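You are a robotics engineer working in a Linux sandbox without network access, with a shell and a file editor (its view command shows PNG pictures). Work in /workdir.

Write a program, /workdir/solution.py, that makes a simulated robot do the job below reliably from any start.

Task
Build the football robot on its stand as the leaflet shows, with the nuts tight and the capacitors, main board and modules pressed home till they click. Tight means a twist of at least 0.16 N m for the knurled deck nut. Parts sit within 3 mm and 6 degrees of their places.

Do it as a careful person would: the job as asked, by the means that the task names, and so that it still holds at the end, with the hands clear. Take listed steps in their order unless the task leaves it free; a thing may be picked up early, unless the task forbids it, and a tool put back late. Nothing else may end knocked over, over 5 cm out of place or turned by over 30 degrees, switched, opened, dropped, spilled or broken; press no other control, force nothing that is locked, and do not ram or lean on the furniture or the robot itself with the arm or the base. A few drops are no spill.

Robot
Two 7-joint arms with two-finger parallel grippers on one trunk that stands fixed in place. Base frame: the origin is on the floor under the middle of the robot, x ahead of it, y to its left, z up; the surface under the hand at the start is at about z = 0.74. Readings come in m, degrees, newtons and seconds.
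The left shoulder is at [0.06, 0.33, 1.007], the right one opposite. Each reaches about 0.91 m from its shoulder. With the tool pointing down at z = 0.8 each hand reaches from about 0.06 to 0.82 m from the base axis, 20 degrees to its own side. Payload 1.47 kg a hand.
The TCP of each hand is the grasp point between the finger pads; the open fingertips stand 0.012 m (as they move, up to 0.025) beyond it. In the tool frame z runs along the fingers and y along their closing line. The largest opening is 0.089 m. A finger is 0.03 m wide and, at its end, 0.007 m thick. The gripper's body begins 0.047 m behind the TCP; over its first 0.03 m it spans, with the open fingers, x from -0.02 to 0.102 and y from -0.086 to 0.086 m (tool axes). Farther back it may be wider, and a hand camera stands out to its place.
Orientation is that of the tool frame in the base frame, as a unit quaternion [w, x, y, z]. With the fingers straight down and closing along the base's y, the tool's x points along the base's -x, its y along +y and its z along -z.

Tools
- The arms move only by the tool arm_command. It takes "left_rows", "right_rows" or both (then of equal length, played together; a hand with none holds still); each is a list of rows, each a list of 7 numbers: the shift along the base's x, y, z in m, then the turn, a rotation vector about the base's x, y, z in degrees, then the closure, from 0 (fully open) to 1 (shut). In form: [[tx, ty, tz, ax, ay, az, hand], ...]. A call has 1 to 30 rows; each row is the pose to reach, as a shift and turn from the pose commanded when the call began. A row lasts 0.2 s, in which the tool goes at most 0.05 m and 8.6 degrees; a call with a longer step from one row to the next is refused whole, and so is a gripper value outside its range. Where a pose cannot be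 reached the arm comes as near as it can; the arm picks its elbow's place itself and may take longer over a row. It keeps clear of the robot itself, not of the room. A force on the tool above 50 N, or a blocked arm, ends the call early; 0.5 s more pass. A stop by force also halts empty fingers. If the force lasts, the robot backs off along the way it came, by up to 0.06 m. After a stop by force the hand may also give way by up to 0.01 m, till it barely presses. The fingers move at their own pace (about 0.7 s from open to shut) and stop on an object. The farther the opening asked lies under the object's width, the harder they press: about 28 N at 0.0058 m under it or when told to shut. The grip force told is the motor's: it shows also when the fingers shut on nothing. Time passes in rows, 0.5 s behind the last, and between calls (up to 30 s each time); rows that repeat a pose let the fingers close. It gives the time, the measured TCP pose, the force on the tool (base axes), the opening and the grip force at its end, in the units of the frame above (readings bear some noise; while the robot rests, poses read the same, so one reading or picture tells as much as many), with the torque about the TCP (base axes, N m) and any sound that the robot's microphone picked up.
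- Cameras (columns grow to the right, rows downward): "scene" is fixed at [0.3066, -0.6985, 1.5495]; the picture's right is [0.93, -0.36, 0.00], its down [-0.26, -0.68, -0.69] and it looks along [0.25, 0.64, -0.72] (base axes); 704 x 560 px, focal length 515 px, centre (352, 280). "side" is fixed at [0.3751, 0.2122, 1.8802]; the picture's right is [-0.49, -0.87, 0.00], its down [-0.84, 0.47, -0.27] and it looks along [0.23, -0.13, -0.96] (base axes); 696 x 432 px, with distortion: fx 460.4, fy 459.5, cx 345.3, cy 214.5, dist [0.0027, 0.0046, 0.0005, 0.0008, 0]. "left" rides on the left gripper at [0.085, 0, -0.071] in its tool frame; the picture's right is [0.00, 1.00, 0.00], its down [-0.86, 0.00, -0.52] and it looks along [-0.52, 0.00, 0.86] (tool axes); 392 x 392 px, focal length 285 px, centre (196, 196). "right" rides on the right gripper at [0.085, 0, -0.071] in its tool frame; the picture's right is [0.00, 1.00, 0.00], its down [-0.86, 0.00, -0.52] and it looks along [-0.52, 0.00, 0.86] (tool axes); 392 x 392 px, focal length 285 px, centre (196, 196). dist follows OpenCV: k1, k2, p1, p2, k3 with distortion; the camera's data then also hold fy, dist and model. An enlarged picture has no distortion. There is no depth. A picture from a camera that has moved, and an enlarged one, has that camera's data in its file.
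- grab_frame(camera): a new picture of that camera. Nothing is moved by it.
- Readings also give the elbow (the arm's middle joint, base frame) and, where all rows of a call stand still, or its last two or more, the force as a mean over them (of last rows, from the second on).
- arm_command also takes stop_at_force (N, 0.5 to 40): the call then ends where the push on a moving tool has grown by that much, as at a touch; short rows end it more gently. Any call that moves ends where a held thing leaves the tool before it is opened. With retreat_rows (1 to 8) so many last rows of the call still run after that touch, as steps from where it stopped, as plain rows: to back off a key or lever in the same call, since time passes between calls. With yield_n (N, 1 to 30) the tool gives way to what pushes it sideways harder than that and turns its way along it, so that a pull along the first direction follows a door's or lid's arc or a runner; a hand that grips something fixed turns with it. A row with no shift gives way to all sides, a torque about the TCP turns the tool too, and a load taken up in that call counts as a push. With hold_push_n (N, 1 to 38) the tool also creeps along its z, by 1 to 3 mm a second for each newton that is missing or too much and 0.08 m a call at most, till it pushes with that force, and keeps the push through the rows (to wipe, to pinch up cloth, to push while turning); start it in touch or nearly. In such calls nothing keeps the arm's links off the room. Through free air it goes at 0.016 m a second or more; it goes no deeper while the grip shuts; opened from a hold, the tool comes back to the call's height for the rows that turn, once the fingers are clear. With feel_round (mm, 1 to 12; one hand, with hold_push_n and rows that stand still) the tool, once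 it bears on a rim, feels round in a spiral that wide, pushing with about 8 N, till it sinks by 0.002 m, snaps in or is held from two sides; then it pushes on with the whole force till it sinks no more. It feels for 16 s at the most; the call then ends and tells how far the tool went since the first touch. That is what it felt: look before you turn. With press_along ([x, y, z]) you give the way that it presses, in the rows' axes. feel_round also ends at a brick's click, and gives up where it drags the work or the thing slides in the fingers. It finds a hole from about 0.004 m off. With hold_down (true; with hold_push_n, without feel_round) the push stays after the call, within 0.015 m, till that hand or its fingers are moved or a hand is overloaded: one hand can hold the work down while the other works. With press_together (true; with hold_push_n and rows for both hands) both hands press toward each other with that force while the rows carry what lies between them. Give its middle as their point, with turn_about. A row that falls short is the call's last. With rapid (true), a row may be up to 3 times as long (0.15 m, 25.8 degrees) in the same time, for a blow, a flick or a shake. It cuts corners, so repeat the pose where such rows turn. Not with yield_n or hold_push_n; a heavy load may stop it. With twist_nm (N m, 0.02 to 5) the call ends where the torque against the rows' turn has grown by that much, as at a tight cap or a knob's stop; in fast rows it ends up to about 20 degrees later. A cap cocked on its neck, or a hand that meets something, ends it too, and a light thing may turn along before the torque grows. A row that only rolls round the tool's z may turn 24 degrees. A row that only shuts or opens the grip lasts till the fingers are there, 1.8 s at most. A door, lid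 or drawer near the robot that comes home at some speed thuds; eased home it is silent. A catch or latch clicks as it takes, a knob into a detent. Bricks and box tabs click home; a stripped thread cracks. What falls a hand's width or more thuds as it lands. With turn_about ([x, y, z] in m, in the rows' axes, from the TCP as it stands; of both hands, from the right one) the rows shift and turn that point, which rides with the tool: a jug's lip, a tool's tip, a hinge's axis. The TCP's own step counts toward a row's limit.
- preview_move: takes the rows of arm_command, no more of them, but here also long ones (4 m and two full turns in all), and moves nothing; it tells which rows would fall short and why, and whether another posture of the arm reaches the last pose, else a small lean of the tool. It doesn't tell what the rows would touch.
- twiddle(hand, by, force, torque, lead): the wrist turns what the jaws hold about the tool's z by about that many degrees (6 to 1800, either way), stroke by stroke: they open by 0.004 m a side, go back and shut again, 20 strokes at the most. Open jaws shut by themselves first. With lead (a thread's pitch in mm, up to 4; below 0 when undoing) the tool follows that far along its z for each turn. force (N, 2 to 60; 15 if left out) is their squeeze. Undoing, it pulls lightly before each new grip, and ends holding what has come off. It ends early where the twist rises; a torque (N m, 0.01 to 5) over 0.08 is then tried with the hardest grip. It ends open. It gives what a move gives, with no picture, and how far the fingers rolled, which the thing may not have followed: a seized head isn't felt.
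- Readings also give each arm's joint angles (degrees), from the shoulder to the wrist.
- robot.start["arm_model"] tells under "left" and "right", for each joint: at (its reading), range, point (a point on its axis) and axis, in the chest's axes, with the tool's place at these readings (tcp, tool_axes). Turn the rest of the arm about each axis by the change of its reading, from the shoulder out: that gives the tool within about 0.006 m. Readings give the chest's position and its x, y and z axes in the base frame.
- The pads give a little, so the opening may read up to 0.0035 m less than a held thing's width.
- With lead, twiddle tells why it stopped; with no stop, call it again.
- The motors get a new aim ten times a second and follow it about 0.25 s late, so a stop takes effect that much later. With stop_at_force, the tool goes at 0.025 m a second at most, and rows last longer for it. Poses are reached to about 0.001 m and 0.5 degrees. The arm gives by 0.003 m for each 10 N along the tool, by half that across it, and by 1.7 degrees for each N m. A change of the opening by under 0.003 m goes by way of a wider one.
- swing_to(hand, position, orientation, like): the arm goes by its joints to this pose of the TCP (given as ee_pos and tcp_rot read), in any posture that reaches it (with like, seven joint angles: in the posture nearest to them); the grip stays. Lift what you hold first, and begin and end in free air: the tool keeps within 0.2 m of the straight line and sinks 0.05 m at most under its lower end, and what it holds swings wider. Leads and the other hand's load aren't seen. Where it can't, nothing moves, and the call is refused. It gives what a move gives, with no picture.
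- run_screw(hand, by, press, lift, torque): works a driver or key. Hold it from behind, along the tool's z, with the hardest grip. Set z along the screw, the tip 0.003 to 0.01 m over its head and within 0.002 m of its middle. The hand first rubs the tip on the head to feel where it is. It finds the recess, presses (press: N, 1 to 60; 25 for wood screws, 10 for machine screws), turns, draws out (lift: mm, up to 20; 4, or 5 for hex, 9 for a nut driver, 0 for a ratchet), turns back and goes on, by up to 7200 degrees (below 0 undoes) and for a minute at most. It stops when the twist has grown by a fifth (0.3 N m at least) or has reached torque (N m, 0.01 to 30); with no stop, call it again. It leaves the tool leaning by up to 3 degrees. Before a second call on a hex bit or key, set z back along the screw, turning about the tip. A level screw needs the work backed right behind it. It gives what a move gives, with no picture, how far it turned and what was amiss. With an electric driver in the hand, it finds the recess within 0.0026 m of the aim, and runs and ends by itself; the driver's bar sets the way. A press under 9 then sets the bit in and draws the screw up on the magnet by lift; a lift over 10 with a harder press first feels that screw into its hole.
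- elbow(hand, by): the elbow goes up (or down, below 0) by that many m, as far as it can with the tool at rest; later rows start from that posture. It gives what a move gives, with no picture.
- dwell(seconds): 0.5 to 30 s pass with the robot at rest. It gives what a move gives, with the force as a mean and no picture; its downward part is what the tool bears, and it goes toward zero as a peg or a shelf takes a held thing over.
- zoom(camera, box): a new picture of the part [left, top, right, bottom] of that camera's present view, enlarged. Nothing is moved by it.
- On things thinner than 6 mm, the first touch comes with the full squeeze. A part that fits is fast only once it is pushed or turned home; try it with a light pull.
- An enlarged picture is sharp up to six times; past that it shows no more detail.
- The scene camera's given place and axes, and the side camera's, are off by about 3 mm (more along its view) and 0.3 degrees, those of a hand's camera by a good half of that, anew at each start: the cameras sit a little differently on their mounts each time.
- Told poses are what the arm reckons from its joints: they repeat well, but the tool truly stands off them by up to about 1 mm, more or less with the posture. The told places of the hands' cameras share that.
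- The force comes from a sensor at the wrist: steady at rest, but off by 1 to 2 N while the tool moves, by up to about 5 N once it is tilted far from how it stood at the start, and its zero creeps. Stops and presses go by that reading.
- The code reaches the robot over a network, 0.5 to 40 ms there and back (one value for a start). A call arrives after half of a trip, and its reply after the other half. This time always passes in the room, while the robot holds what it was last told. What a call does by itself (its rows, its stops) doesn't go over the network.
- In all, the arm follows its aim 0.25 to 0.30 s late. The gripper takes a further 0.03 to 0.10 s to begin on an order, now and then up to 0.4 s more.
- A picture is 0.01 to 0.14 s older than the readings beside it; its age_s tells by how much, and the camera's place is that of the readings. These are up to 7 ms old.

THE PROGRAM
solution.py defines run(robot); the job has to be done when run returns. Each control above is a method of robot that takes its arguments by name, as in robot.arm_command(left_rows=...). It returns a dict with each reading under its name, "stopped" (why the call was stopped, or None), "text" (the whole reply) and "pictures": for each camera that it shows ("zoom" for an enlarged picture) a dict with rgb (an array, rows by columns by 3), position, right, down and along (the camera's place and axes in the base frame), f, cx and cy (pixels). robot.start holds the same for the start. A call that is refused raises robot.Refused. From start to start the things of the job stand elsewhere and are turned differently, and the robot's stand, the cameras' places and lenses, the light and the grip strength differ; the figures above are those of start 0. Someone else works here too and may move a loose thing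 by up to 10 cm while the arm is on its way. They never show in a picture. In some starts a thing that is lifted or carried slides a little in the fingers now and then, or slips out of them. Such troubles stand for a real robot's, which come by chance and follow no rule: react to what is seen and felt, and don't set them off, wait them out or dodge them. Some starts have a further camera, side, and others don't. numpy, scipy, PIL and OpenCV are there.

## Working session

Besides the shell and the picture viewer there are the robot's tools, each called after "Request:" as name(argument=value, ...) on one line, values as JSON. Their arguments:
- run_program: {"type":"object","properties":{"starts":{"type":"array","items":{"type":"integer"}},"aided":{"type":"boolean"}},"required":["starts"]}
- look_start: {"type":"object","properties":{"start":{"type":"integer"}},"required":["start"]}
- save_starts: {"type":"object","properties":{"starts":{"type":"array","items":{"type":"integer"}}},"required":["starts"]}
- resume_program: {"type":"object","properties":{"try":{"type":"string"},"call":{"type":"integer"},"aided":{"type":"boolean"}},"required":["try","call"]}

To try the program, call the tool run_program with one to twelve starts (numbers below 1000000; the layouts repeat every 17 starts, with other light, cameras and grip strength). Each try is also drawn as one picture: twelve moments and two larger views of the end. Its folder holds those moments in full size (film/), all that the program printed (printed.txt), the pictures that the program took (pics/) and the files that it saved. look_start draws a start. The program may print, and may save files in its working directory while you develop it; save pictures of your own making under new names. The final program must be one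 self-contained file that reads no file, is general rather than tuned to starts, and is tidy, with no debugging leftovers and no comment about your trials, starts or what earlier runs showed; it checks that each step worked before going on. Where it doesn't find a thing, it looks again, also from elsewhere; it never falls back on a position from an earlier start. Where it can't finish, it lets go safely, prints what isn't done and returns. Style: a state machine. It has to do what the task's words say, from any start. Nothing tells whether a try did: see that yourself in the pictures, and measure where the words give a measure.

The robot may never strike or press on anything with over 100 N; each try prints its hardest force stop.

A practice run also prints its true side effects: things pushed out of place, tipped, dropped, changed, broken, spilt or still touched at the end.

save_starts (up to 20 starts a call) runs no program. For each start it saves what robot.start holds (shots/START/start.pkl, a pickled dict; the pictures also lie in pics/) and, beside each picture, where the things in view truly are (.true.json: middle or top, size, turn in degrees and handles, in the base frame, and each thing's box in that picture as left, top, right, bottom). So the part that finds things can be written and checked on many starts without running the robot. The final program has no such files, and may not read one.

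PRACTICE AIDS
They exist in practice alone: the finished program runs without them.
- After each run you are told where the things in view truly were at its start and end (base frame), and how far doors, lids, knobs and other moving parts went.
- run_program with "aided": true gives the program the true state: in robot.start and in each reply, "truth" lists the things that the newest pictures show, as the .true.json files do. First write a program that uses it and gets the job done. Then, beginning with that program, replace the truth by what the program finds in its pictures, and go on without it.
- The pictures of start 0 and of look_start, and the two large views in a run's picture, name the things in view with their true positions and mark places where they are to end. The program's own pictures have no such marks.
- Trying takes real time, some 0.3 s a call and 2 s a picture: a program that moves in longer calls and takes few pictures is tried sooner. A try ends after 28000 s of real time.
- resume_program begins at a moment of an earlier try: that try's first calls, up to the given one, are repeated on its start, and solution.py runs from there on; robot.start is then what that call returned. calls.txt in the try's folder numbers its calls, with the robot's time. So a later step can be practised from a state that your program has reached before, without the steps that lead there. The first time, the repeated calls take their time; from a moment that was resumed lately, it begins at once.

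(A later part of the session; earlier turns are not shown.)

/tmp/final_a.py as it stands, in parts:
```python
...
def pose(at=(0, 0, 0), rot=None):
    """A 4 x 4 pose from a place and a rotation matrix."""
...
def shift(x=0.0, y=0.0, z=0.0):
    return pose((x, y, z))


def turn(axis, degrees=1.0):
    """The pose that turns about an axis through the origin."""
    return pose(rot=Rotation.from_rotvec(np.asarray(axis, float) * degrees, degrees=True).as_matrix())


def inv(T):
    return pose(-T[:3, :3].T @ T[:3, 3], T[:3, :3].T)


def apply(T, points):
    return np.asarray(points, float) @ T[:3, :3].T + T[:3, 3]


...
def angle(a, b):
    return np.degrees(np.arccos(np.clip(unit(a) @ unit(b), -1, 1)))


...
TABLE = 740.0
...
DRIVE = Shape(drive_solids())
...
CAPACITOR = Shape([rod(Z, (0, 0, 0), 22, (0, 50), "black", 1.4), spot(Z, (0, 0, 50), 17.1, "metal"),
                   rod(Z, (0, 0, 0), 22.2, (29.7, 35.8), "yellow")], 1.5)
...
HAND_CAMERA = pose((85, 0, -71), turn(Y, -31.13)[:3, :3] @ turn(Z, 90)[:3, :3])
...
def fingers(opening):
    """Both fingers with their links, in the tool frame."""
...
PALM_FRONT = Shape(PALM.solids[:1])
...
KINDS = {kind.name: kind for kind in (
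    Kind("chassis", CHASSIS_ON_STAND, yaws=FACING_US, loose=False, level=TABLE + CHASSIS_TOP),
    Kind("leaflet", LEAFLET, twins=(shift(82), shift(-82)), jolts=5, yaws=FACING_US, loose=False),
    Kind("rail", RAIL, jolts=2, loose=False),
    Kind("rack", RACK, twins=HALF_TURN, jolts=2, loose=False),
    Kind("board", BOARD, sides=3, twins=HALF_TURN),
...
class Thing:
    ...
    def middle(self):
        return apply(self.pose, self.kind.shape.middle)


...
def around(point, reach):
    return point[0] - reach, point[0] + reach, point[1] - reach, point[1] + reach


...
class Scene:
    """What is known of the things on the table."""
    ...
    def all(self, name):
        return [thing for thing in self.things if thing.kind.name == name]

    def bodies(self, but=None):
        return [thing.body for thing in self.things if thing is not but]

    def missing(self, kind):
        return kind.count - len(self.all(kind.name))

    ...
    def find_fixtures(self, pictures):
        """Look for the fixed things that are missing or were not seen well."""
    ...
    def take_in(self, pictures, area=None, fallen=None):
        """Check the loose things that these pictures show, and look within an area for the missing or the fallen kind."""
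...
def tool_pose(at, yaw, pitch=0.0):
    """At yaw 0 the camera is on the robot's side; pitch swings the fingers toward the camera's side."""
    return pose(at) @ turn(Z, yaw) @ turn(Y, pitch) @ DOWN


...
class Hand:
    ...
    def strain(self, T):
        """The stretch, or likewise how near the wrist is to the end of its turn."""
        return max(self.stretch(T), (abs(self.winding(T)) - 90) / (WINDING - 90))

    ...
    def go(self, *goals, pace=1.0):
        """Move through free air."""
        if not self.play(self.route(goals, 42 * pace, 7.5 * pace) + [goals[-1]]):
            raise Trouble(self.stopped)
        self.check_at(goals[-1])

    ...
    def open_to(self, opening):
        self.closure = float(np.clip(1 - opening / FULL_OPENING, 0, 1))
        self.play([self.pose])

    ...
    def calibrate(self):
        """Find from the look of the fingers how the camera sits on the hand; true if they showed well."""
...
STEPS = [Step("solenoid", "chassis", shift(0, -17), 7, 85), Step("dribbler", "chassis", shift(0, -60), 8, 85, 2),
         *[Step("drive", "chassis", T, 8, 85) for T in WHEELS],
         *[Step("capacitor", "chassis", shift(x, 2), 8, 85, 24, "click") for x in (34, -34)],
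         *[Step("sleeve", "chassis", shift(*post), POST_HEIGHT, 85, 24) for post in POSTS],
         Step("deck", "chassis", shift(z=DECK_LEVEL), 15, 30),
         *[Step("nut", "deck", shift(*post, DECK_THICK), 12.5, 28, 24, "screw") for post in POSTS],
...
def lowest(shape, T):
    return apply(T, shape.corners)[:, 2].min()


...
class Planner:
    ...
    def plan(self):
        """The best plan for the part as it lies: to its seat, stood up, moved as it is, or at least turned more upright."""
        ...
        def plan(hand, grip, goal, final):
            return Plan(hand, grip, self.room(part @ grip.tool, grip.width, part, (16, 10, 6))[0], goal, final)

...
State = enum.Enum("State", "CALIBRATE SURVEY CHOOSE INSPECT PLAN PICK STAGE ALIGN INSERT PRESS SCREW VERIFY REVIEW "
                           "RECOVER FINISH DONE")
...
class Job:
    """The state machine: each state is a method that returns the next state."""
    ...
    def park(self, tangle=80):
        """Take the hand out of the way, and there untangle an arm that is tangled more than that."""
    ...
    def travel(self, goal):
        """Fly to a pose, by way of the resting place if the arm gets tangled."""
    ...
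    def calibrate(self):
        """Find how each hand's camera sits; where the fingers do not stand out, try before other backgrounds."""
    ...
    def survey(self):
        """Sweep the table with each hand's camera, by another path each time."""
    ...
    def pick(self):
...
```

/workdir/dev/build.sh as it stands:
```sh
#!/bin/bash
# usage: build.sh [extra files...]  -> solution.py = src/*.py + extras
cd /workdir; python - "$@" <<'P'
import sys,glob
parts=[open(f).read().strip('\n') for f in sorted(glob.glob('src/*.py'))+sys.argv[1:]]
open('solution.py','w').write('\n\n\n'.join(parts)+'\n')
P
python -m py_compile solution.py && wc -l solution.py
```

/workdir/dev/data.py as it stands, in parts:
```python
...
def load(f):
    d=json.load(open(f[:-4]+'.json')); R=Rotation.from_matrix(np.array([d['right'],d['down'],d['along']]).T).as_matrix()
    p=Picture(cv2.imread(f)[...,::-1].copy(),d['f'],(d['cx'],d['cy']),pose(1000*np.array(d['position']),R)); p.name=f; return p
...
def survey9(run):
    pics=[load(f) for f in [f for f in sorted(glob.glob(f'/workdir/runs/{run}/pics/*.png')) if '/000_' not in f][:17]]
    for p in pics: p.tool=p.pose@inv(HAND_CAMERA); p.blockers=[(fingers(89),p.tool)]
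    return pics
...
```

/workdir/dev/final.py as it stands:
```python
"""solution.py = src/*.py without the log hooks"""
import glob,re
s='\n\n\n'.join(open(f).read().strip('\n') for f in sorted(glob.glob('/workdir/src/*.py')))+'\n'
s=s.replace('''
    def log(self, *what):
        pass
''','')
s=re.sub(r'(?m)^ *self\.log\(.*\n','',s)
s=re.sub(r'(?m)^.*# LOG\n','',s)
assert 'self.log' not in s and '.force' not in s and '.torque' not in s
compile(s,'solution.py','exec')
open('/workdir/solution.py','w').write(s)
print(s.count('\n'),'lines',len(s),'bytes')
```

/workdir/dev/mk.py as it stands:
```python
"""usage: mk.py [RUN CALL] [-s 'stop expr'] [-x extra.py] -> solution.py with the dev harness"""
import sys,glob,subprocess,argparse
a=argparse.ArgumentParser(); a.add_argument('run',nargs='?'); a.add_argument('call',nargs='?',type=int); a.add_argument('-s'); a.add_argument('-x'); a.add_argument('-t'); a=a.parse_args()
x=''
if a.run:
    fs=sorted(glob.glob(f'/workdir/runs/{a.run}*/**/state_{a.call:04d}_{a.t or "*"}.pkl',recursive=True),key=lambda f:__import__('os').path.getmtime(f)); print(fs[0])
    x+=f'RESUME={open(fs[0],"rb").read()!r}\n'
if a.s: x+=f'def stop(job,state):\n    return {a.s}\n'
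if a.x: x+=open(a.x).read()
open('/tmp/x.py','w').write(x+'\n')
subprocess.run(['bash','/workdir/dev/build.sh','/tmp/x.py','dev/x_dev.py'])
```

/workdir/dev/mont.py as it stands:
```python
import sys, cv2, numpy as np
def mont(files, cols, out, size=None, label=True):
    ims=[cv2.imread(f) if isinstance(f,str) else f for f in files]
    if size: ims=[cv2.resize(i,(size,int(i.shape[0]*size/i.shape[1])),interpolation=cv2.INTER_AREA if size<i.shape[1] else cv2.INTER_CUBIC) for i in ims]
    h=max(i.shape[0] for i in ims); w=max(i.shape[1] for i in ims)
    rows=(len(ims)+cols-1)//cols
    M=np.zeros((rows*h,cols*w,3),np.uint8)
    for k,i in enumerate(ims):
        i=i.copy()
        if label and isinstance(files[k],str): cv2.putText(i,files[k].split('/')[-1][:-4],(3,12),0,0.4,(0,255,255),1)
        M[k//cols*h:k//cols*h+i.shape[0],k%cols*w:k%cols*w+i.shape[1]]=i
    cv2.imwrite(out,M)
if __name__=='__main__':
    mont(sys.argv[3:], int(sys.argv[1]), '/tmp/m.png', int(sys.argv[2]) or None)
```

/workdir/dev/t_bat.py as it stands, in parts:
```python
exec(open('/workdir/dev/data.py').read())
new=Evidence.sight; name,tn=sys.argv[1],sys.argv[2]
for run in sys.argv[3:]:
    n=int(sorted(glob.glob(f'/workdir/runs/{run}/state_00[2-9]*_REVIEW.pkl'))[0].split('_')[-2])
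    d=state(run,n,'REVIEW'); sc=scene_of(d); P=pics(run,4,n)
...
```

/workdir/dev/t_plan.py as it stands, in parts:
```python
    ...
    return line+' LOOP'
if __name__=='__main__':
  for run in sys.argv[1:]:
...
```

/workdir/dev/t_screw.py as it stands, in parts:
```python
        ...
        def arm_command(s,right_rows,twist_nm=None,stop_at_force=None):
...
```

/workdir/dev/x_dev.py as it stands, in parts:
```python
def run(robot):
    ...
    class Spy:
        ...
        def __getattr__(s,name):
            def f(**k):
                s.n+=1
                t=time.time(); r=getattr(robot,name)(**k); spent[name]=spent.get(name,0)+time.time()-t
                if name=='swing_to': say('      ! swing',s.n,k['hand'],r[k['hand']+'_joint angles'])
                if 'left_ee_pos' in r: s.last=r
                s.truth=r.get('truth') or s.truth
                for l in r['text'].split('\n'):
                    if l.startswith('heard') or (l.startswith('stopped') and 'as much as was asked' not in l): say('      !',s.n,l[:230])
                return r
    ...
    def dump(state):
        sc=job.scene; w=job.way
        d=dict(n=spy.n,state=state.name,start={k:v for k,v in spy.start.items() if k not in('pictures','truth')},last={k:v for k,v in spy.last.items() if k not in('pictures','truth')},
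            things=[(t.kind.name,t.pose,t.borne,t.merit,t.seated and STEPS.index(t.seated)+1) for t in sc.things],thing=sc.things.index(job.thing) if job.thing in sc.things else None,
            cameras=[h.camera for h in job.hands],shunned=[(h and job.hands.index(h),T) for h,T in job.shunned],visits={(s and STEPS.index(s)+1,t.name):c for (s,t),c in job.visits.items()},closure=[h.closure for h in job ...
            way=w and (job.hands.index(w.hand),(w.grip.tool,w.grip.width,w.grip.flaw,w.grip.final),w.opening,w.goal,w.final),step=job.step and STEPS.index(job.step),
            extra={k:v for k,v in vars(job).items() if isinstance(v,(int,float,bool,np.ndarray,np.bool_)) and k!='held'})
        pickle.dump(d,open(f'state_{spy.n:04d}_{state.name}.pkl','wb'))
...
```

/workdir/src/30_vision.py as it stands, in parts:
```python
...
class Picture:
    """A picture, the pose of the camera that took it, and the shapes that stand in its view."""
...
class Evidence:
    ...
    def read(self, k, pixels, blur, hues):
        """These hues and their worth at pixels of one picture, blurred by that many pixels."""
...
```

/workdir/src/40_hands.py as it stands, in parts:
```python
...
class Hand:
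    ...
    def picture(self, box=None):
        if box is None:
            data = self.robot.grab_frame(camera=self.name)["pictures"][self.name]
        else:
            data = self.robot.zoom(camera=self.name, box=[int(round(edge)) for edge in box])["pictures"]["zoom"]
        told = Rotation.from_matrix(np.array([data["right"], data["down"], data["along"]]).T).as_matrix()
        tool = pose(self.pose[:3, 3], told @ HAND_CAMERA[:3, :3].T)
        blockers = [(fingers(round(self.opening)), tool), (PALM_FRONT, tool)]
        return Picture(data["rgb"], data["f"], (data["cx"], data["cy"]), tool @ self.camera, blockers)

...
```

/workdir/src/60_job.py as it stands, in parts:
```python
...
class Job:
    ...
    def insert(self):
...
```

View /tmp/m.png

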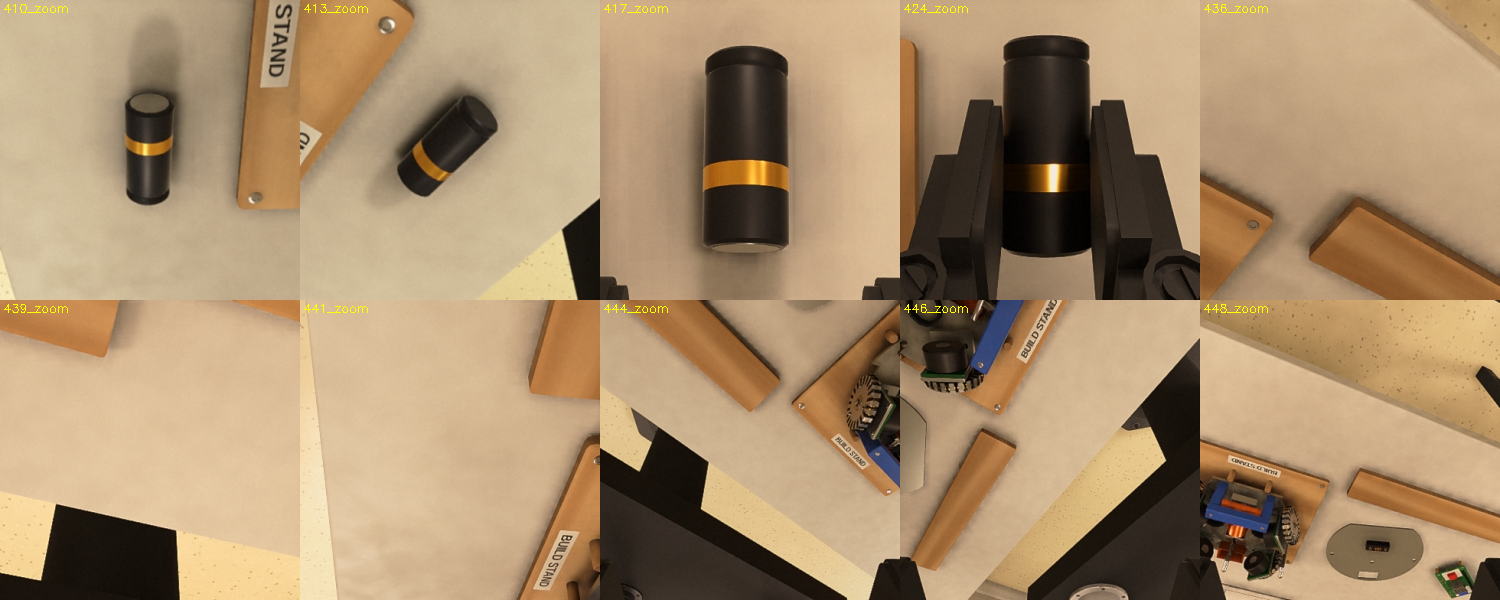

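```bash
cd /workdir; grep -l "left the tool\|slipped out" runs/02[0-7]*/log.txt runs/01*/log.txt 2>/dev/null | wc -l
```

```text
14
```

```bash
cd /workdir; for f in $(ls -d runs/0[12]*/ | grep -v 027_); do [ -f $f/log.txt ] && awk -v f=$f '/^[0-9]+ [A-Z]+ /{st=$2" "$3" "$5} /trouble/ && /(left the tool|slipped out)/ {print f, st, $0}' $f/log.txt; done | cut -c1-150 | sed 's/the commanded pose.*//; s/runs\///' | tail -70
```

```text
016_start1/ STAGE drive r797      331 trouble stopped in row 28 (right hand): the held thing left the tool; 
016_start1/ PICK board r2010      707 trouble the board has slipped out
021_start9/ ALIGN deck r1689      637 trouble stopped in row 12 (left hand): the held thing left the tool; 
021_start9/ PICK nut r2051      736 trouble the nut has slipped out
021_start9/ STAGE nut r2141      761 trouble stopped in row 11 (right hand): the held thing left the tool; 
022_start2/ ALIGN nut r2866      653 trouble the nut has slipped out
022_start2/ PICK nut r2942      687 trouble the nut has slipped out
022_start2/ PICK nut r3035      719 trouble the nut has slipped out
022_start2/ PICK nut r3108      751 trouble the nut has slipped out
022_start2/ PICK nut r3197      786 trouble the nut has slipped out
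022_start2/ PICK nut r3274      817 trouble the nut has slipped out
022_start2/ PICK nut r3349      849 trouble the nut has slipped out
022_start2/ PICK nut r3496      897 trouble the nut has slipped out
022_start7/ ALIGN dribbler r199      95 trouble stopped in row 16 (left hand): the held thing left the tool; 
025_start29/ PICK drive r652      299 trouble the drive has slipped out
025_start32/ PICK nut r1412      661 trouble the nut has slipped out
025_start32/ ALIGN radio r1929      934 trouble stopped in row 16 (right hand): the held thing left the tool; 
025_start34/ PICK nut r1319      630 trouble the nut has slipped out
025_start34/ PICK nut r2169      1029 trouble the nut has slipped out
025_start34/ ALIGN nut r2278      1064 trouble stopped in row 29 (left hand): the held thing left the tool; 
025_start34/ ALIGN nut r2360      1097 trouble stopped in row 21 (left hand): the held thing left the tool; 
025_start42/ PICK solenoid r122      66 trouble the solenoid has slipped out
025_start42/ ALIGN solenoid r185      88 trouble stopped in row 8 (right hand): the held thing left the tool; 
026_start48/ PICK drive r303      153 trouble the drive has slipped out
026_start48/ PICK drive r614      280 trouble the drive has slipped out
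026_start48/ PICK drive r787      352 trouble the drive has slipped out
026_start50/ PICK drive r366      178 trouble the drive has slipped out
026_start50/ ALIGN gyro r1968      944 trouble stopped in row 16 (right hand): the held thing left the tool; 
026_start50/ ALIGN gyro r2039      976 trouble stopped in row 9 (right hand): the held thing left the tool; 
```

```bash
cd /workdir; cat > dev/pl.py <<'P'
"""usage: pl.py RUN t0 t1 -> list pictures of a plain run; montage in /tmp/m.png"""
import sys,glob,json,os,numpy as np,cv2
sys.path.insert(0,'/workdir/dev'); from mont import mont
def pics(run):
    d=f'/workdir/runs/{run}/'
    calls=[l.split() for l in open(d+'calls.txt')]
    z=[c for c in calls if c[3] in('zoom','grab_frame')]
    f=sorted((x for x in glob.glob(d+'pics/*.png') if not os.path.basename(x).startswith('000')),key=lambda x:int(os.path.basename(x).split('_')[0]))
    return [(int(a[0]),float(a[1]),b,json.load(open(b[:-3]+'json'))) for a,b in zip(z,f)]
if __name__=='__main__':
    run,t0,t1=sys.argv[1],float(sys.argv[2]),float(sys.argv[3]); size=int(sys.argv[4]) if len(sys.argv)>4 else 190; every=int(sys.argv[5]) if len(sys.argv)>5 else 1
    ims=[]
    for n,t,f,j in [p for p in pics(run) if t0<=p[1]<=t1][::every]:
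        im=cv2.resize(cv2.imread(f),(size,size),interpolation=cv2.INTER_AREA)
        p,a=np.array(j['position'])*1000,np.array(j['along']); 
        cv2.putText(im,f'{n} {t:.0f}s',(2,11),0,0.4,(0,255,255),1); cv2.putText(im,f'{p[0]:.0f},{p[1]:.0f},{p[2]:.0f}',(2,size-4),0,0.38,(255,0,0),1); ims.append(im)
    mont(ims,1520//size,'/tmp/m.png'); print(len(ims))
P
python dev/pl.py 028_start57 230 760
```

```text
59
```

View /tmp/m.png

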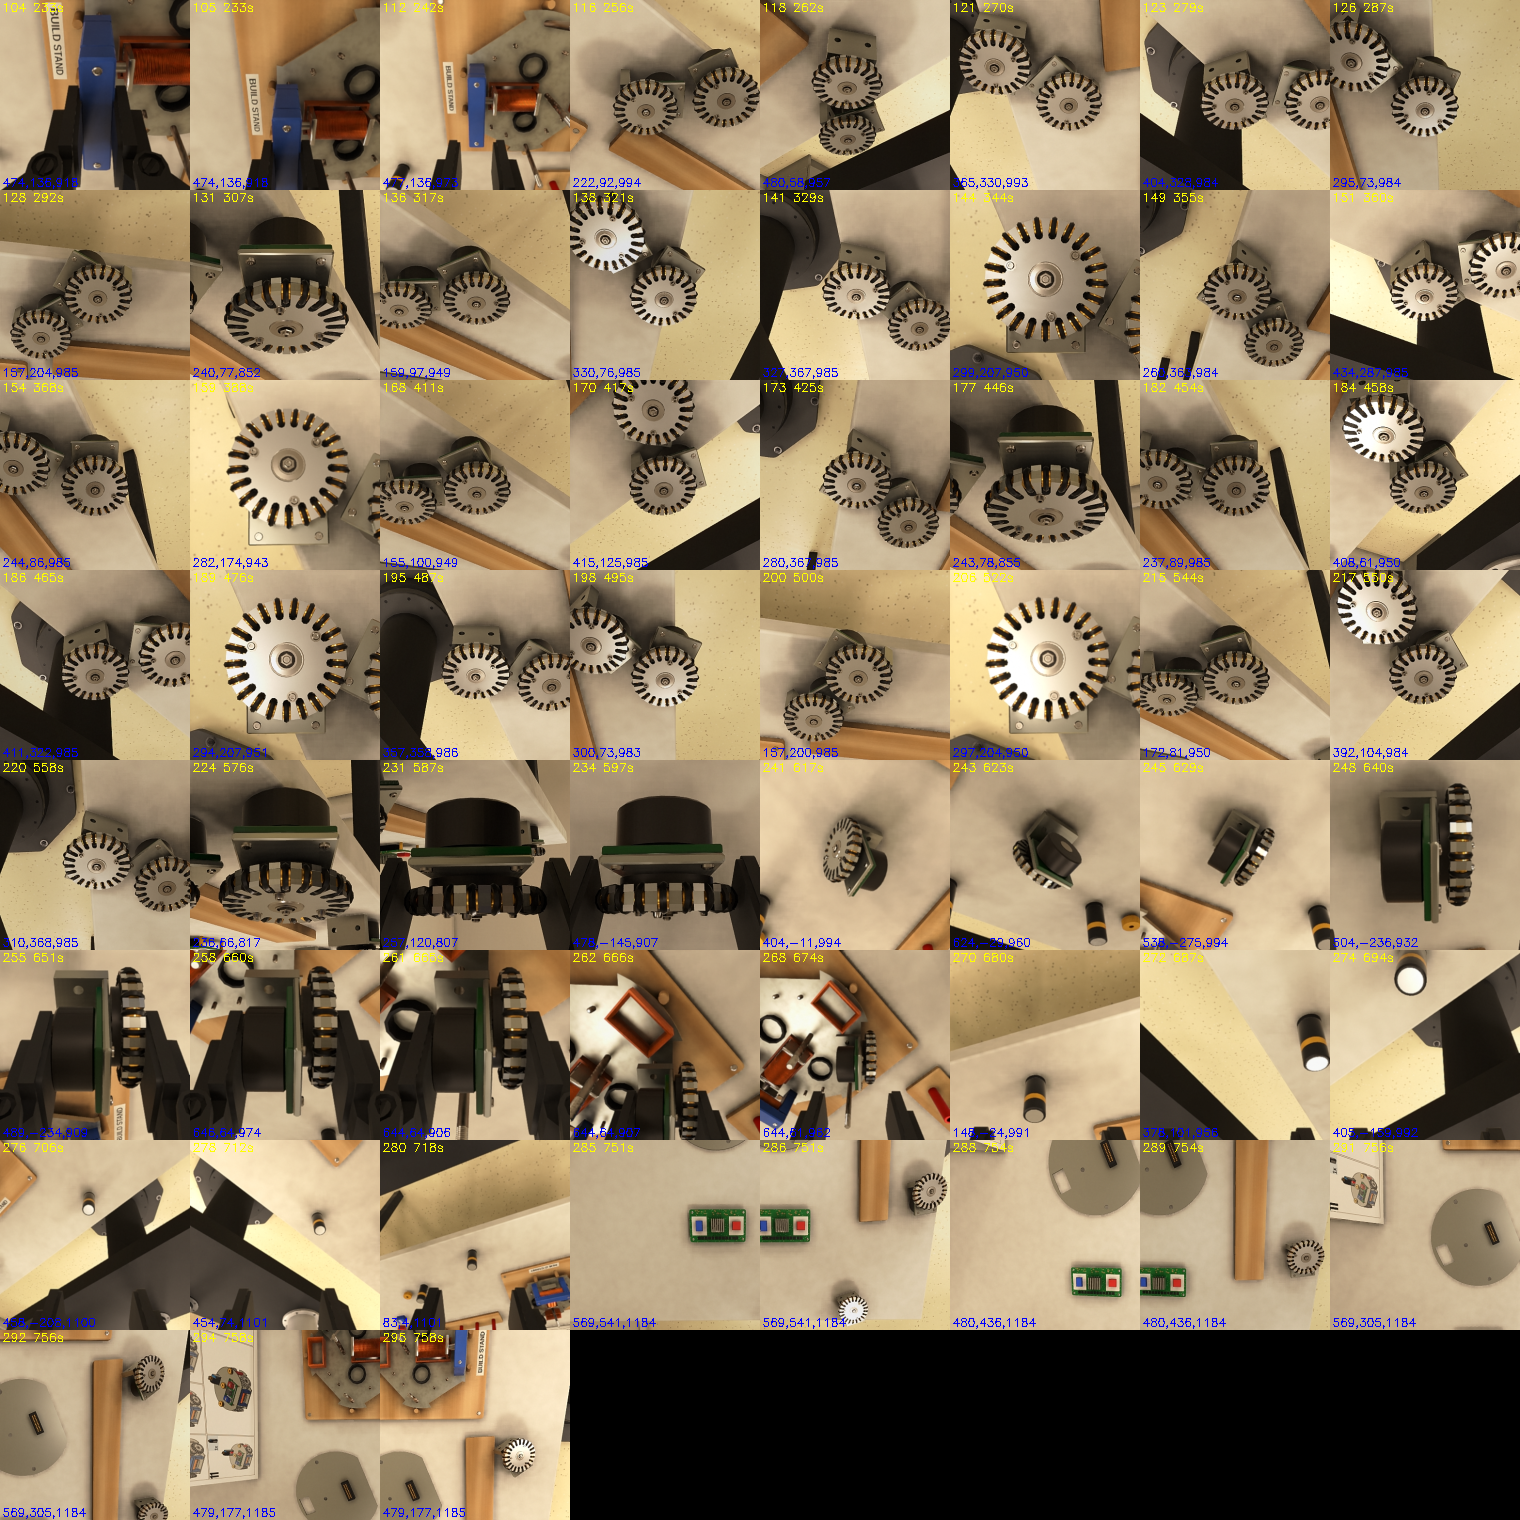

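```bash
cd /workdir; cat dev/data.py | head -50; cat > dev/replay.py <<'P'
import sys,glob,pickle,time
sys.path.insert(0,'/workdir/dev')
exec('\n\n\n'.join(open(f).read() for f in sorted(glob.glob('/workdir/src/*.py'))))
from pl import pics as _pics
np.set_printoptions(precision=2,suppress=True,linewidth=200)
_c={}
def plain(run,lo,hi,opening=89):
    if run not in _c: _c[run]=_pics(run)
    out=[]
    for n,t,f,j in _c[run]:
        if lo<=n<=hi:
            R=Rotation.from_matrix(np.array([j['right'],j['down'],j['along']]).T).as_matrix(); cam=pose(1000*np.array(j['position']),R); tool=cam@inv(HAND_CAMERA)
            out.append(Picture(np.ascontiguousarray(cv2.imread(f)[...,::-1]),j['f'],(j['cx'],j['cy']),cam,[(fingers(opening),tool),(PALM_FRONT,tool)]))
    return out
def show(sc,names=None): print('   ',' | '.join(f'{t.kind.name} {t.middle.round(0)} {t.merit:.2f}' for t in sc.things if not names or t.kind.name in names),'MISSING',[k.name for k in KINDS.values() if sc.missing(k)],flush=True)
P
cat > /tmp/t57.py <<'P'
exec(open('/workdir/dev/replay.py').read())
run='028_start57'
print([(n,round(t)) for n,t,f,j in _pics(run)][:30])
P=plain(run,5,50); P=[p for p in P if p.pose[2,3]>1100]; print(len(P))
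sc=Scene(); t=time.time(); sc.find_fixtures(P); sc.take_in(P); show(sc); print(time.time()-t)
pickle.dump([(t.kind.name,t.pose,t.borne,t.merit) for t in sc.things],open('/tmp/s57.pkl','wb'))
for lo,hi,place in((116,121,(354,177,759)),(123,128,(304,220,759)),(136,141,(304,220,759))):
    P=plain(run,lo,hi); place=np.array(place,float)
    for fallen in (None,KINDS['drive']):
        sc.take_in(P,around(place,DRIVE.radius+45),fallen); print(lo,bool(fallen)); show(sc,['drive'])
P
python /tmp/t57.py
```

```text
import os; os.environ['OMP_NUM_THREADS']=os.environ['OPENBLAS_NUM_THREADS']='1'
import sys,glob,json,pickle,os,time; sys.path.insert(0,'/workdir/dev')
from mont import mont
for f in sorted(glob.glob('/workdir/src/[0-6]*.py')): exec(compile(open(f).read(),f,'exec'))
src=open('/workdir/dev/measure.py').read(); exec(src[src.index('def draw'):src.index('def bundle')])
def load(f):
    d=json.load(open(f[:-4]+'.json')); R=Rotation.from_matrix(np.array([d['right'],d['down'],d['along']]).T).as_matrix()
    p=Picture(cv2.imread(f)[...,::-1].copy(),d['f'],(d['cx'],d['cy']),pose(1000*np.array(d['position']),R)); p.name=f; return p
np.set_printoptions(precision=2,suppress=True,linewidth=170)
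SH={'drive unit':DRIVE,'kicker solenoid':SOLENOID,'dribbler head':DRIBBLER,'spacer sleeve':SLEEVE,'deck plate':DECK,'battery pack':BATTERY,'kicker capacitor':CAPACITOR,'knurled deck nut':NUT,'main board':BOARD}
def true_pose(t):
    sh=SH[t['name']]; R=turn(Z,t['yaw'])
    if t['name']=='drive unit' and t['tilt']>90: R=turn(Z,t['yaw']+180)@turn(Y,-t['tilt'])
    elif t['name']=='drive unit': R=R@turn(Y,-t['tilt'])
    return shift(*np.array(t['centre'])*1000)@R@shift(*-sh.middle)
TN={'drive unit':'drive','kicker solenoid':'solenoid','dribbler head':'dribbler','spacer sleeve':'sleeve','deck plate':'deck','battery pack':'battery','kicker capacitor':'capacitor','knurled deck nut':'nut','main board':'board'}
def survey9(run):
    pics=[load(f) for f in [f for f in sorted(glob.glob(f'/workdir/runs/{run}/pics/*.png')) if '/000_' not in f][:17]]
    for p in pics: p.tool=p.pose@inv(HAND_CAMERA); p.blockers=[(fingers(89),p.tool)]
    return pics
def compare(scene,truth):
    out=[]
    for name,kind in KINDS.items():
        line=''
        for th in scene.all(name):
            T=th.pose; sh=kind.shape; c=th.middle; tt=[t_ for t_ in truth if TN.get(t_['name'])==name]; e=f'{c.round(0)} {heading(T[:3,0]):.0f}' if th.merit<1.2 else ''
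            tilt=angle(T[:3,2],Z)
            if tt:
                t_=min(tt,key=lambda t_:np.linalg.norm(np.array(t_['centre'])*1000-c)); d=np.linalg.norm(c-np.array(t_['centre'])*1000)
                dy=0 if sh.round or tilt>30 else (heading(T[:3,0])-t_['yaw']+180)%360-180
                if name=='dribbler': dy=(dy+90)%180-90
                e=f"" if d<7 and abs(tilt-t_['tilt'])<9 and abs(dy)<9 else f"BAD {c.round(0)} d {d:.0f} tilt {tilt:.0f}/{t_['tilt']} dy {dy:.0f}"
            line+=f' {th.merit:.2f}'+(f' {e},' if e else '')
        out.append(name+(' MISSING' if scene.missing(kind) else '')+line)
    return ' '.join(out)
def run_dir(run): return sorted(glob.glob(f'/workdir/runs/{run}*'),key=len)[0]
def state(run,n,kind='*'): return pickle.load(open(glob.glob(f'{run_dir(run)}/state_{n:04d}_{kind}.pkl')[0],'rb'))
def scene_of(d):
    sc=Scene(); sc.things=[Thing(KINDS[n],T,b,m,STEPS[k-1] if k else None) for n,T,b,m,k in d['things']]; return sc
@functools.lru_cache(None)
def cams_of(run): return pickle.load(open(run_dir(run)+'/cams.pkl','rb'))
def pic(run,n,d=None):
    c=cams_of(run)[n]; cam=c['camera'] if 'camera' in c else c['told']@d['mounts'][c['hand']=='right']
    p=Picture(cv2.imread(f'{run_dir(run)}/p_{n:04d}.jpg')[...,::-1].copy(),c['f'],c['centre']+.5,cam,[(fingers(round(c['opening'])),c['tool']),(PALM_FRONT,c['tool'])])
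    p.tool,p.truth,p.n=c['tool'],c['truth'],n; return p
def pics(run,a,b,d=None): return [pic(run,n,d) for n in sorted(cams_of(run)) if a<n<=b]

def job_of(run,n,kind='*'):
    d=state(run,n,kind)
    class R: start=d['start']
[(2, 1), (4, 2), (9, 16), (10, 16), (12, 18), (13, 18), (15, 21), (16, 21), (18, 23), (19, 23), (21, 25), (22, 25), (24, 31), (29, 46), (30, 46), (32, 48), (33, 48), (35, 50), (36, 50), (38, 53), (39, 53), (41, 55), (42, 55), (46, 97), (49, 105), (51, 111), (55, 125), (57, 130), (60, 139), (63, 151)]
21
    chassis [533.  51. 790.] 1.40 | leaflet [817.  59. 872.] 1.36 | rail [416. 348. 746.] 1.42 | rack [ 615. -228.  752.] 1.30 | board [579. 516. 754.] 1.72 | dribbler [ 477. -239.  766.] 1.57 | solenoid [ 456. -155.  754.] 1.54 | deck [589. 307. 746.] 1.69 | sleeve [ 617. -236.  778.] 1.45 | sleeve [ 615. -181.  778.] 1.45 | sleeve [ 615. -126.  778.] 1.39 | gyro [ 567. -434.  748.] 1.63 | radio [ 517. -403.  748.] 1.66 | drive [447. 668. 762.] 1.68 | drive [332. 465. 758.] 1.67 | capacitor [ 349. -101.  765.] 1.48 | capacitor [ 413. -263.  765.] 1.43 | nut [ 634. -425.  747.] 1.56 | nut [ 689. -318.  747.] 1.53 | battery [ 784. -195.  793.] 1.49 | nut [ 423. -318.  747.] 1.23 | drive [286. -53. 777.] 1.18 | drive [313. 211. 762.] 1.13 MISSING []
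100.75324940681458
116 False
    drive [447. 668. 762.] 1.68 | drive [332. 465. 758.] 1.67 | drive [286. -53. 777.] 1.18 | drive [302. 222. 758.] 1.31 MISSING []
116 True
    drive [447. 668. 762.] 1.68 | drive [332. 465. 758.] 1.67 | drive [286. -53. 777.] 1.18 | drive [303. 221. 758.] 1.36 MISSING []
123 False
    drive [447. 668. 762.] 1.68 | drive [332. 465. 758.] 1.67 | drive [286. -53. 777.] 1.18 | drive [303. 221. 758.] 1.40 MISSING []
123 True
    drive [447. 668. 762.] 1.68 | drive [332. 465. 758.] 1.67 | drive [286. -53. 777.] 1.18 | drive [303. 221. 758.] 1.39 MISSING []
136 False
    drive [447. 668. 762.] 1.68 | drive [332. 465. 758.] 1.67 | drive [286. -53. 777.] 1.18 | drive [303. 221. 759.] 1.43 MISSING []
136 True
    drive [447. 668. 762.] 1.68 | drive [332. 465. 758.] 1.67 | drive [286. -53. 777.] 1.18 | drive [303. 221. 759.] 1.43 MISSING []
```

```bash
cd /workdir; python dev/pl.py 028_start62 200 900 170
```

```text
83
```

View /tmp/m.png

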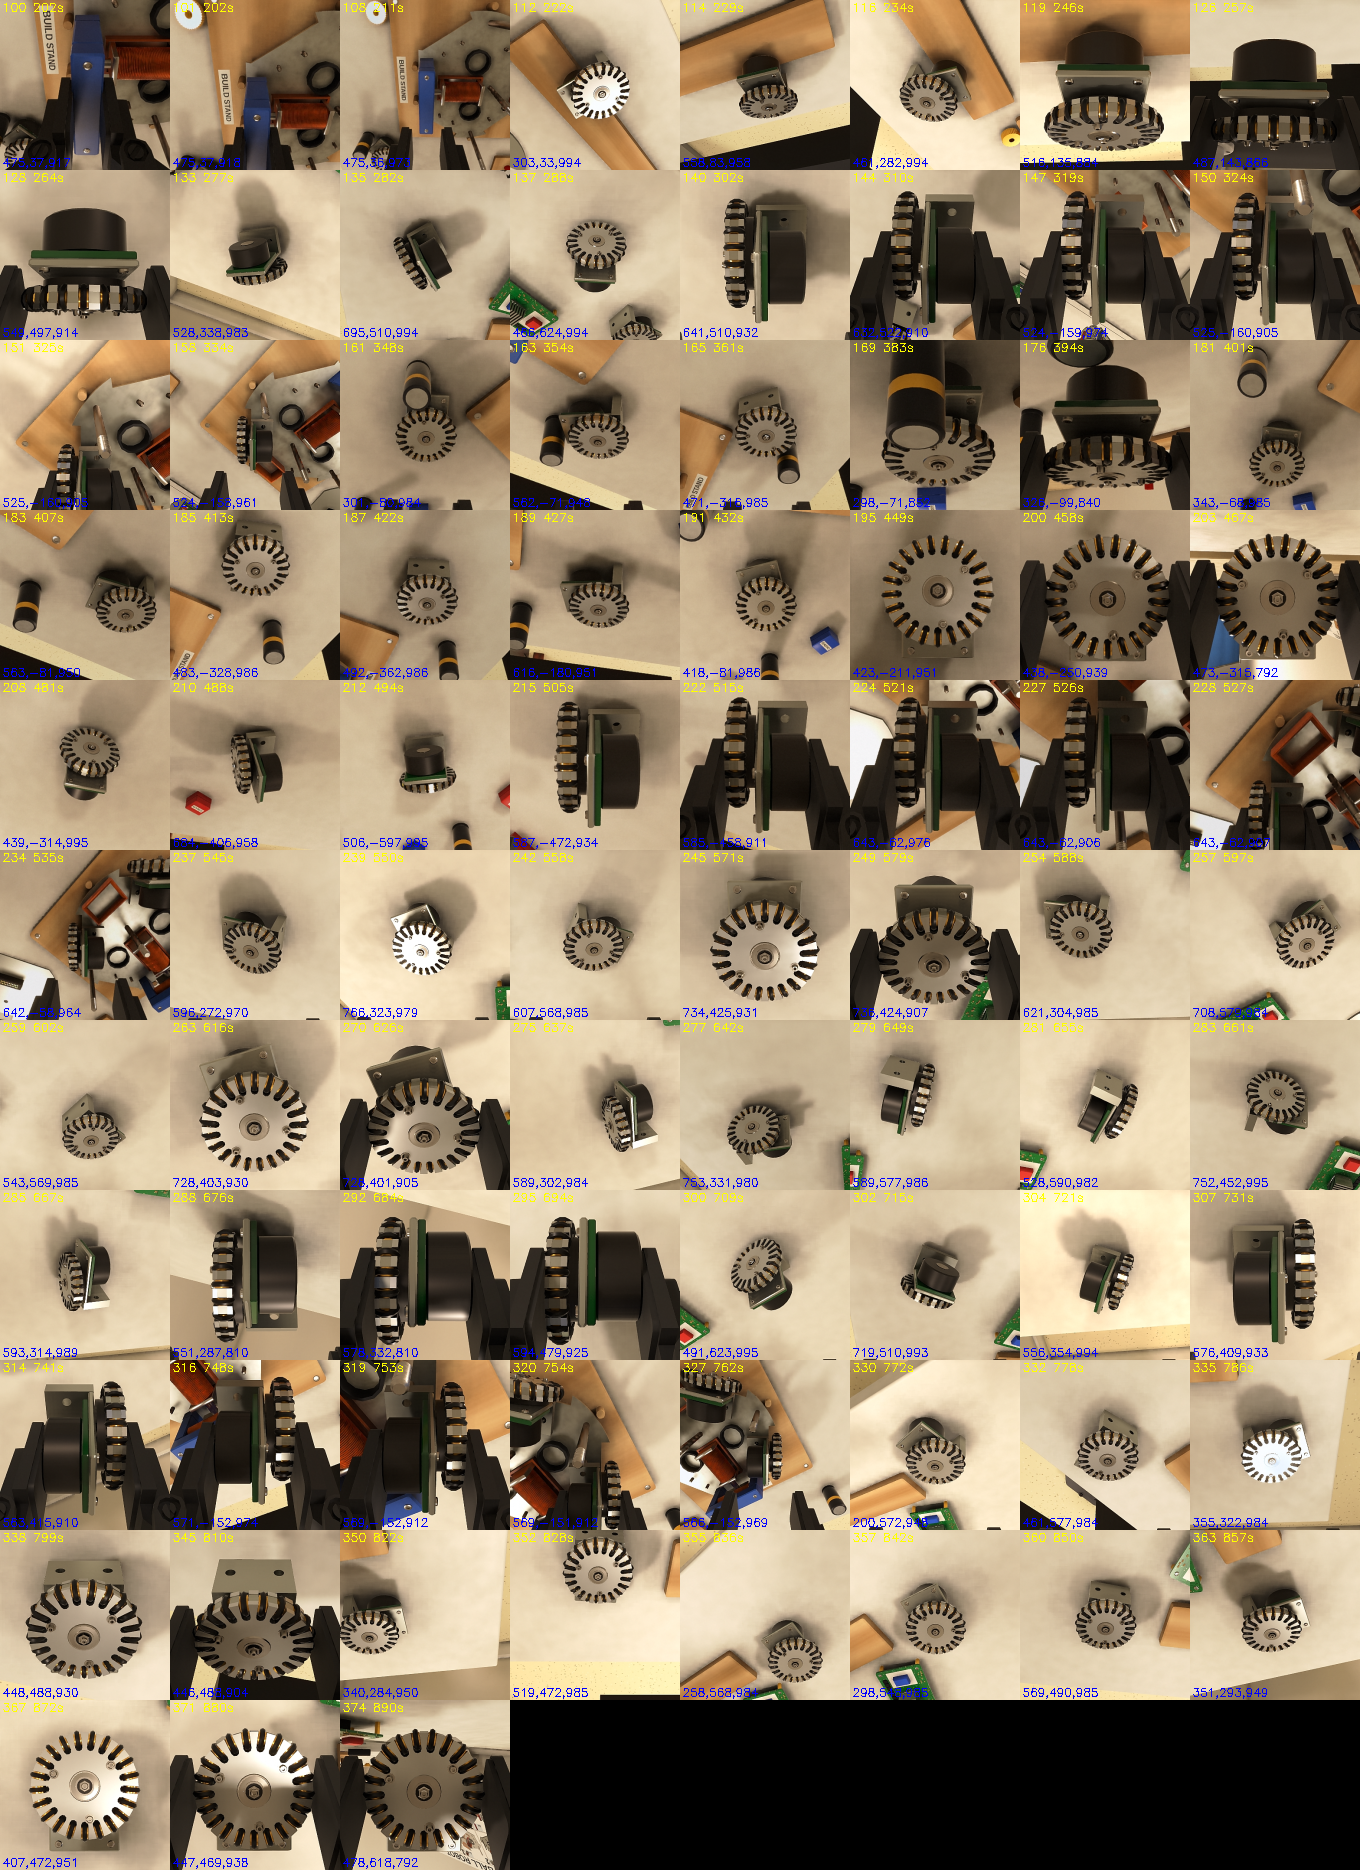

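```bash
cd /workdir
cat > dev/x_drop.py <<'P'
def before(job,state,spy):
    import time
    Job.step=property(lambda self: STEPS[6]); out=open('drops.txt','w')
    job.calibrate()
    sc=job.scene; rng=np.random.default_rng(int(spy.start['left_ee_pos'][0]*1e4))
    def truth():
        seen=[]
        for cam in ('scene','side','left','right'):
            try: seen+=spy.grab_frame(camera=cam).get('truth') or []
            except Exception: pass
            caps={tuple(np.round(t['centre'],3)):t for t in seen if t['name']=='kicker capacitor'}
            if len(caps)>=2: break
        return list(caps.values())
    def posed(t):
        R=np.eye(4) if t['tilt']<30 or t['tilt']>150 else turn(Z,t['yaw'])@turn(X,90)
        return shift(*np.array(t['centre'])*1000)@R@shift(*-CAPACITOR.middle)
    job.survey()
    hand=None; t0=time.time(); last=None
    conds=[(tilt,h,v) for tilt in (0,70) for h in (128,45) for v in (1.0,0.35)]
    for k in range(64):
        if time.time()-t0>1300: break
        if k%8==0: rng.shuffle(conds)
        tilt,h,v=conds[k%8]
        try:
            caps=[t for t in truth() if t['centre'][2]>0.7]
            if not caps: break
            sc.things=[t for t in sc.things if t.kind.name!='capacitor']+[Thing(KINDS['capacitor'],posed(t),0.3,1.5) for t in caps]
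            job.thing=min(sc.all('capacitor'),key=lambda t:np.linalg.norm(t.middle-(last if last is not None else (450,-200,750)))+(600*(rng.random()<0.5) if job.shunned else 0))
            other=[t.middle for t in sc.all('capacitor') if t is not job.thing]
            job.place=job.thing.middle
            if job.plan() is not State.PICK or job.pick() not in (State.ALIGN,State.STAGE): continue
            hand=job.hand; job.shunned=[]
            grid=np.array([[x,y] for x in range(450,700,25) for y in range(200*hand.side,520*hand.side,25*hand.side)])
            tb=sc.table
            room=np.min([cKDTree(apply(T,s.cloud)[:,:2]).query(grid)[0] for s,T in sc.bodies(job.thing)]+[grid[:,0]-tb[0],grid[:,1]-tb[2],tb[3]-grid[:,1]],0)
            at=grid[room.argmax()]
            opts=[]
            for yaw in range(0,360,15):
                for p in range(-60,61,5):
                    T=tool_pose((0,0,0),yaw,p); part=T@job.held; a=angle(part[:3,2],Z); a=min(a,180-a)
                    T=shift(*(at-apply(part,CAPACITOR.middle)[:2]),TABLE+h-min(lowest(CAPACITOR,part),lowest(fingers(22),T)))@T
                    opts.append((abs(a-tilt)/10+2*max(hand.strain(T),0.6)+rng.random()*0.4,a,T))
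            _,a,T=min(opts,key=lambda o:o[0])
            d=rng.uniform(0,360); e=turn(Z,d)[:3,0]; n=2 if v==1 else 3
            job.travel(pose(-e*42*v*n)@T)
            rows=[[*(e*0.042*v*min(i+1,n+2)),0,0,0,1.0 if i<n-1 else 0.5] for i in range(n+4)]
            hand.read(spy.arm_command(**{hand.name+'_rows':[[float(x) for x in r] for r in rows]})); hand.aim=hand.pose; hand.closure=0.5; job.held=None
            hand.go(shift(z=100)@hand.pose); spy.dwell(seconds=3)
            job.park(200)
            caps=[np.r_[np.array(t['centre'])*1000,t['tilt']] for t in truth()]
            caps=[c for c in caps if all(np.linalg.norm(c[:3]-o)>8 for o in other)]
            if caps:
                c=caps[0]; last=c[:3]; m=c[:2]-at
                print(f'tilt {a:.0f} h {h} v {v} room {room.max():.0f} moved {np.linalg.norm(m):.0f} along {m@e[:2]:.0f} z {c[2]:.0f} endtilt {c[3]:.0f}',file=out,flush=True)
            else: print(f'tilt {a:.0f} h {h} v {v} room {room.max():.0f} LOST',file=out,flush=True); last=None
        except Exception as ex:
            print('trouble',repr(ex)[:150],file=out,flush=True)
            job.held=None; job.shunned.append((job.hand,job.hand.pose))
            try: job.hand.open_to(60); job.hand.go(shift(z=80)@job.hand.pose); job.park()
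            except Exception as ex: print('trouble2',repr(ex)[:150],file=out,flush=True)
    return State.DONE
P
python dev/mk.py -x dev/x_drop.py; python - <<'P'
import json
print(json.load(open('/workdir/shots/10/pics/000_scene.true.json')) if 0 else '')
import glob; print(glob.glob('/workdir/shots/10/**/*true*',recursive=True))
for f in glob.glob('/workdir/shots/10/**/*scene*true*',recursive=True):
    d=json.load(open(f)); d=d if isinstance(d,list) else d.get('things',d)
    print([t for t in d if 'capac' in str(t)])
P
```

```text
2270 solution.py

['/workdir/shots/10/pics/000_side.true.json', '/workdir/shots/10/pics/000_scene.true.json', '/workdir/shots/10/pics/000_right.true.json', '/workdir/shots/10/pics/000_left.true.json']
[{'name': 'kicker capacitor', 'centre': [0.59, -0.398, 0.765], 'size': [0.022, 0.022, 0.05], 'yaw': 53.0, 'tilt': 0, 'foot_top_z': [0.74, 0.79], 'box': [494, 398, 510, 418]}, {'name': 'kicker capacitor', 'centre': [0.466, -0.093, 0.751], 'size': [0.022, 0.022, 0.05], 'yaw': 4.0, 'tilt': 90, 'foot_top_z': [0.736, 0.766], 'box': [364, 295, 384, 320]}]
```

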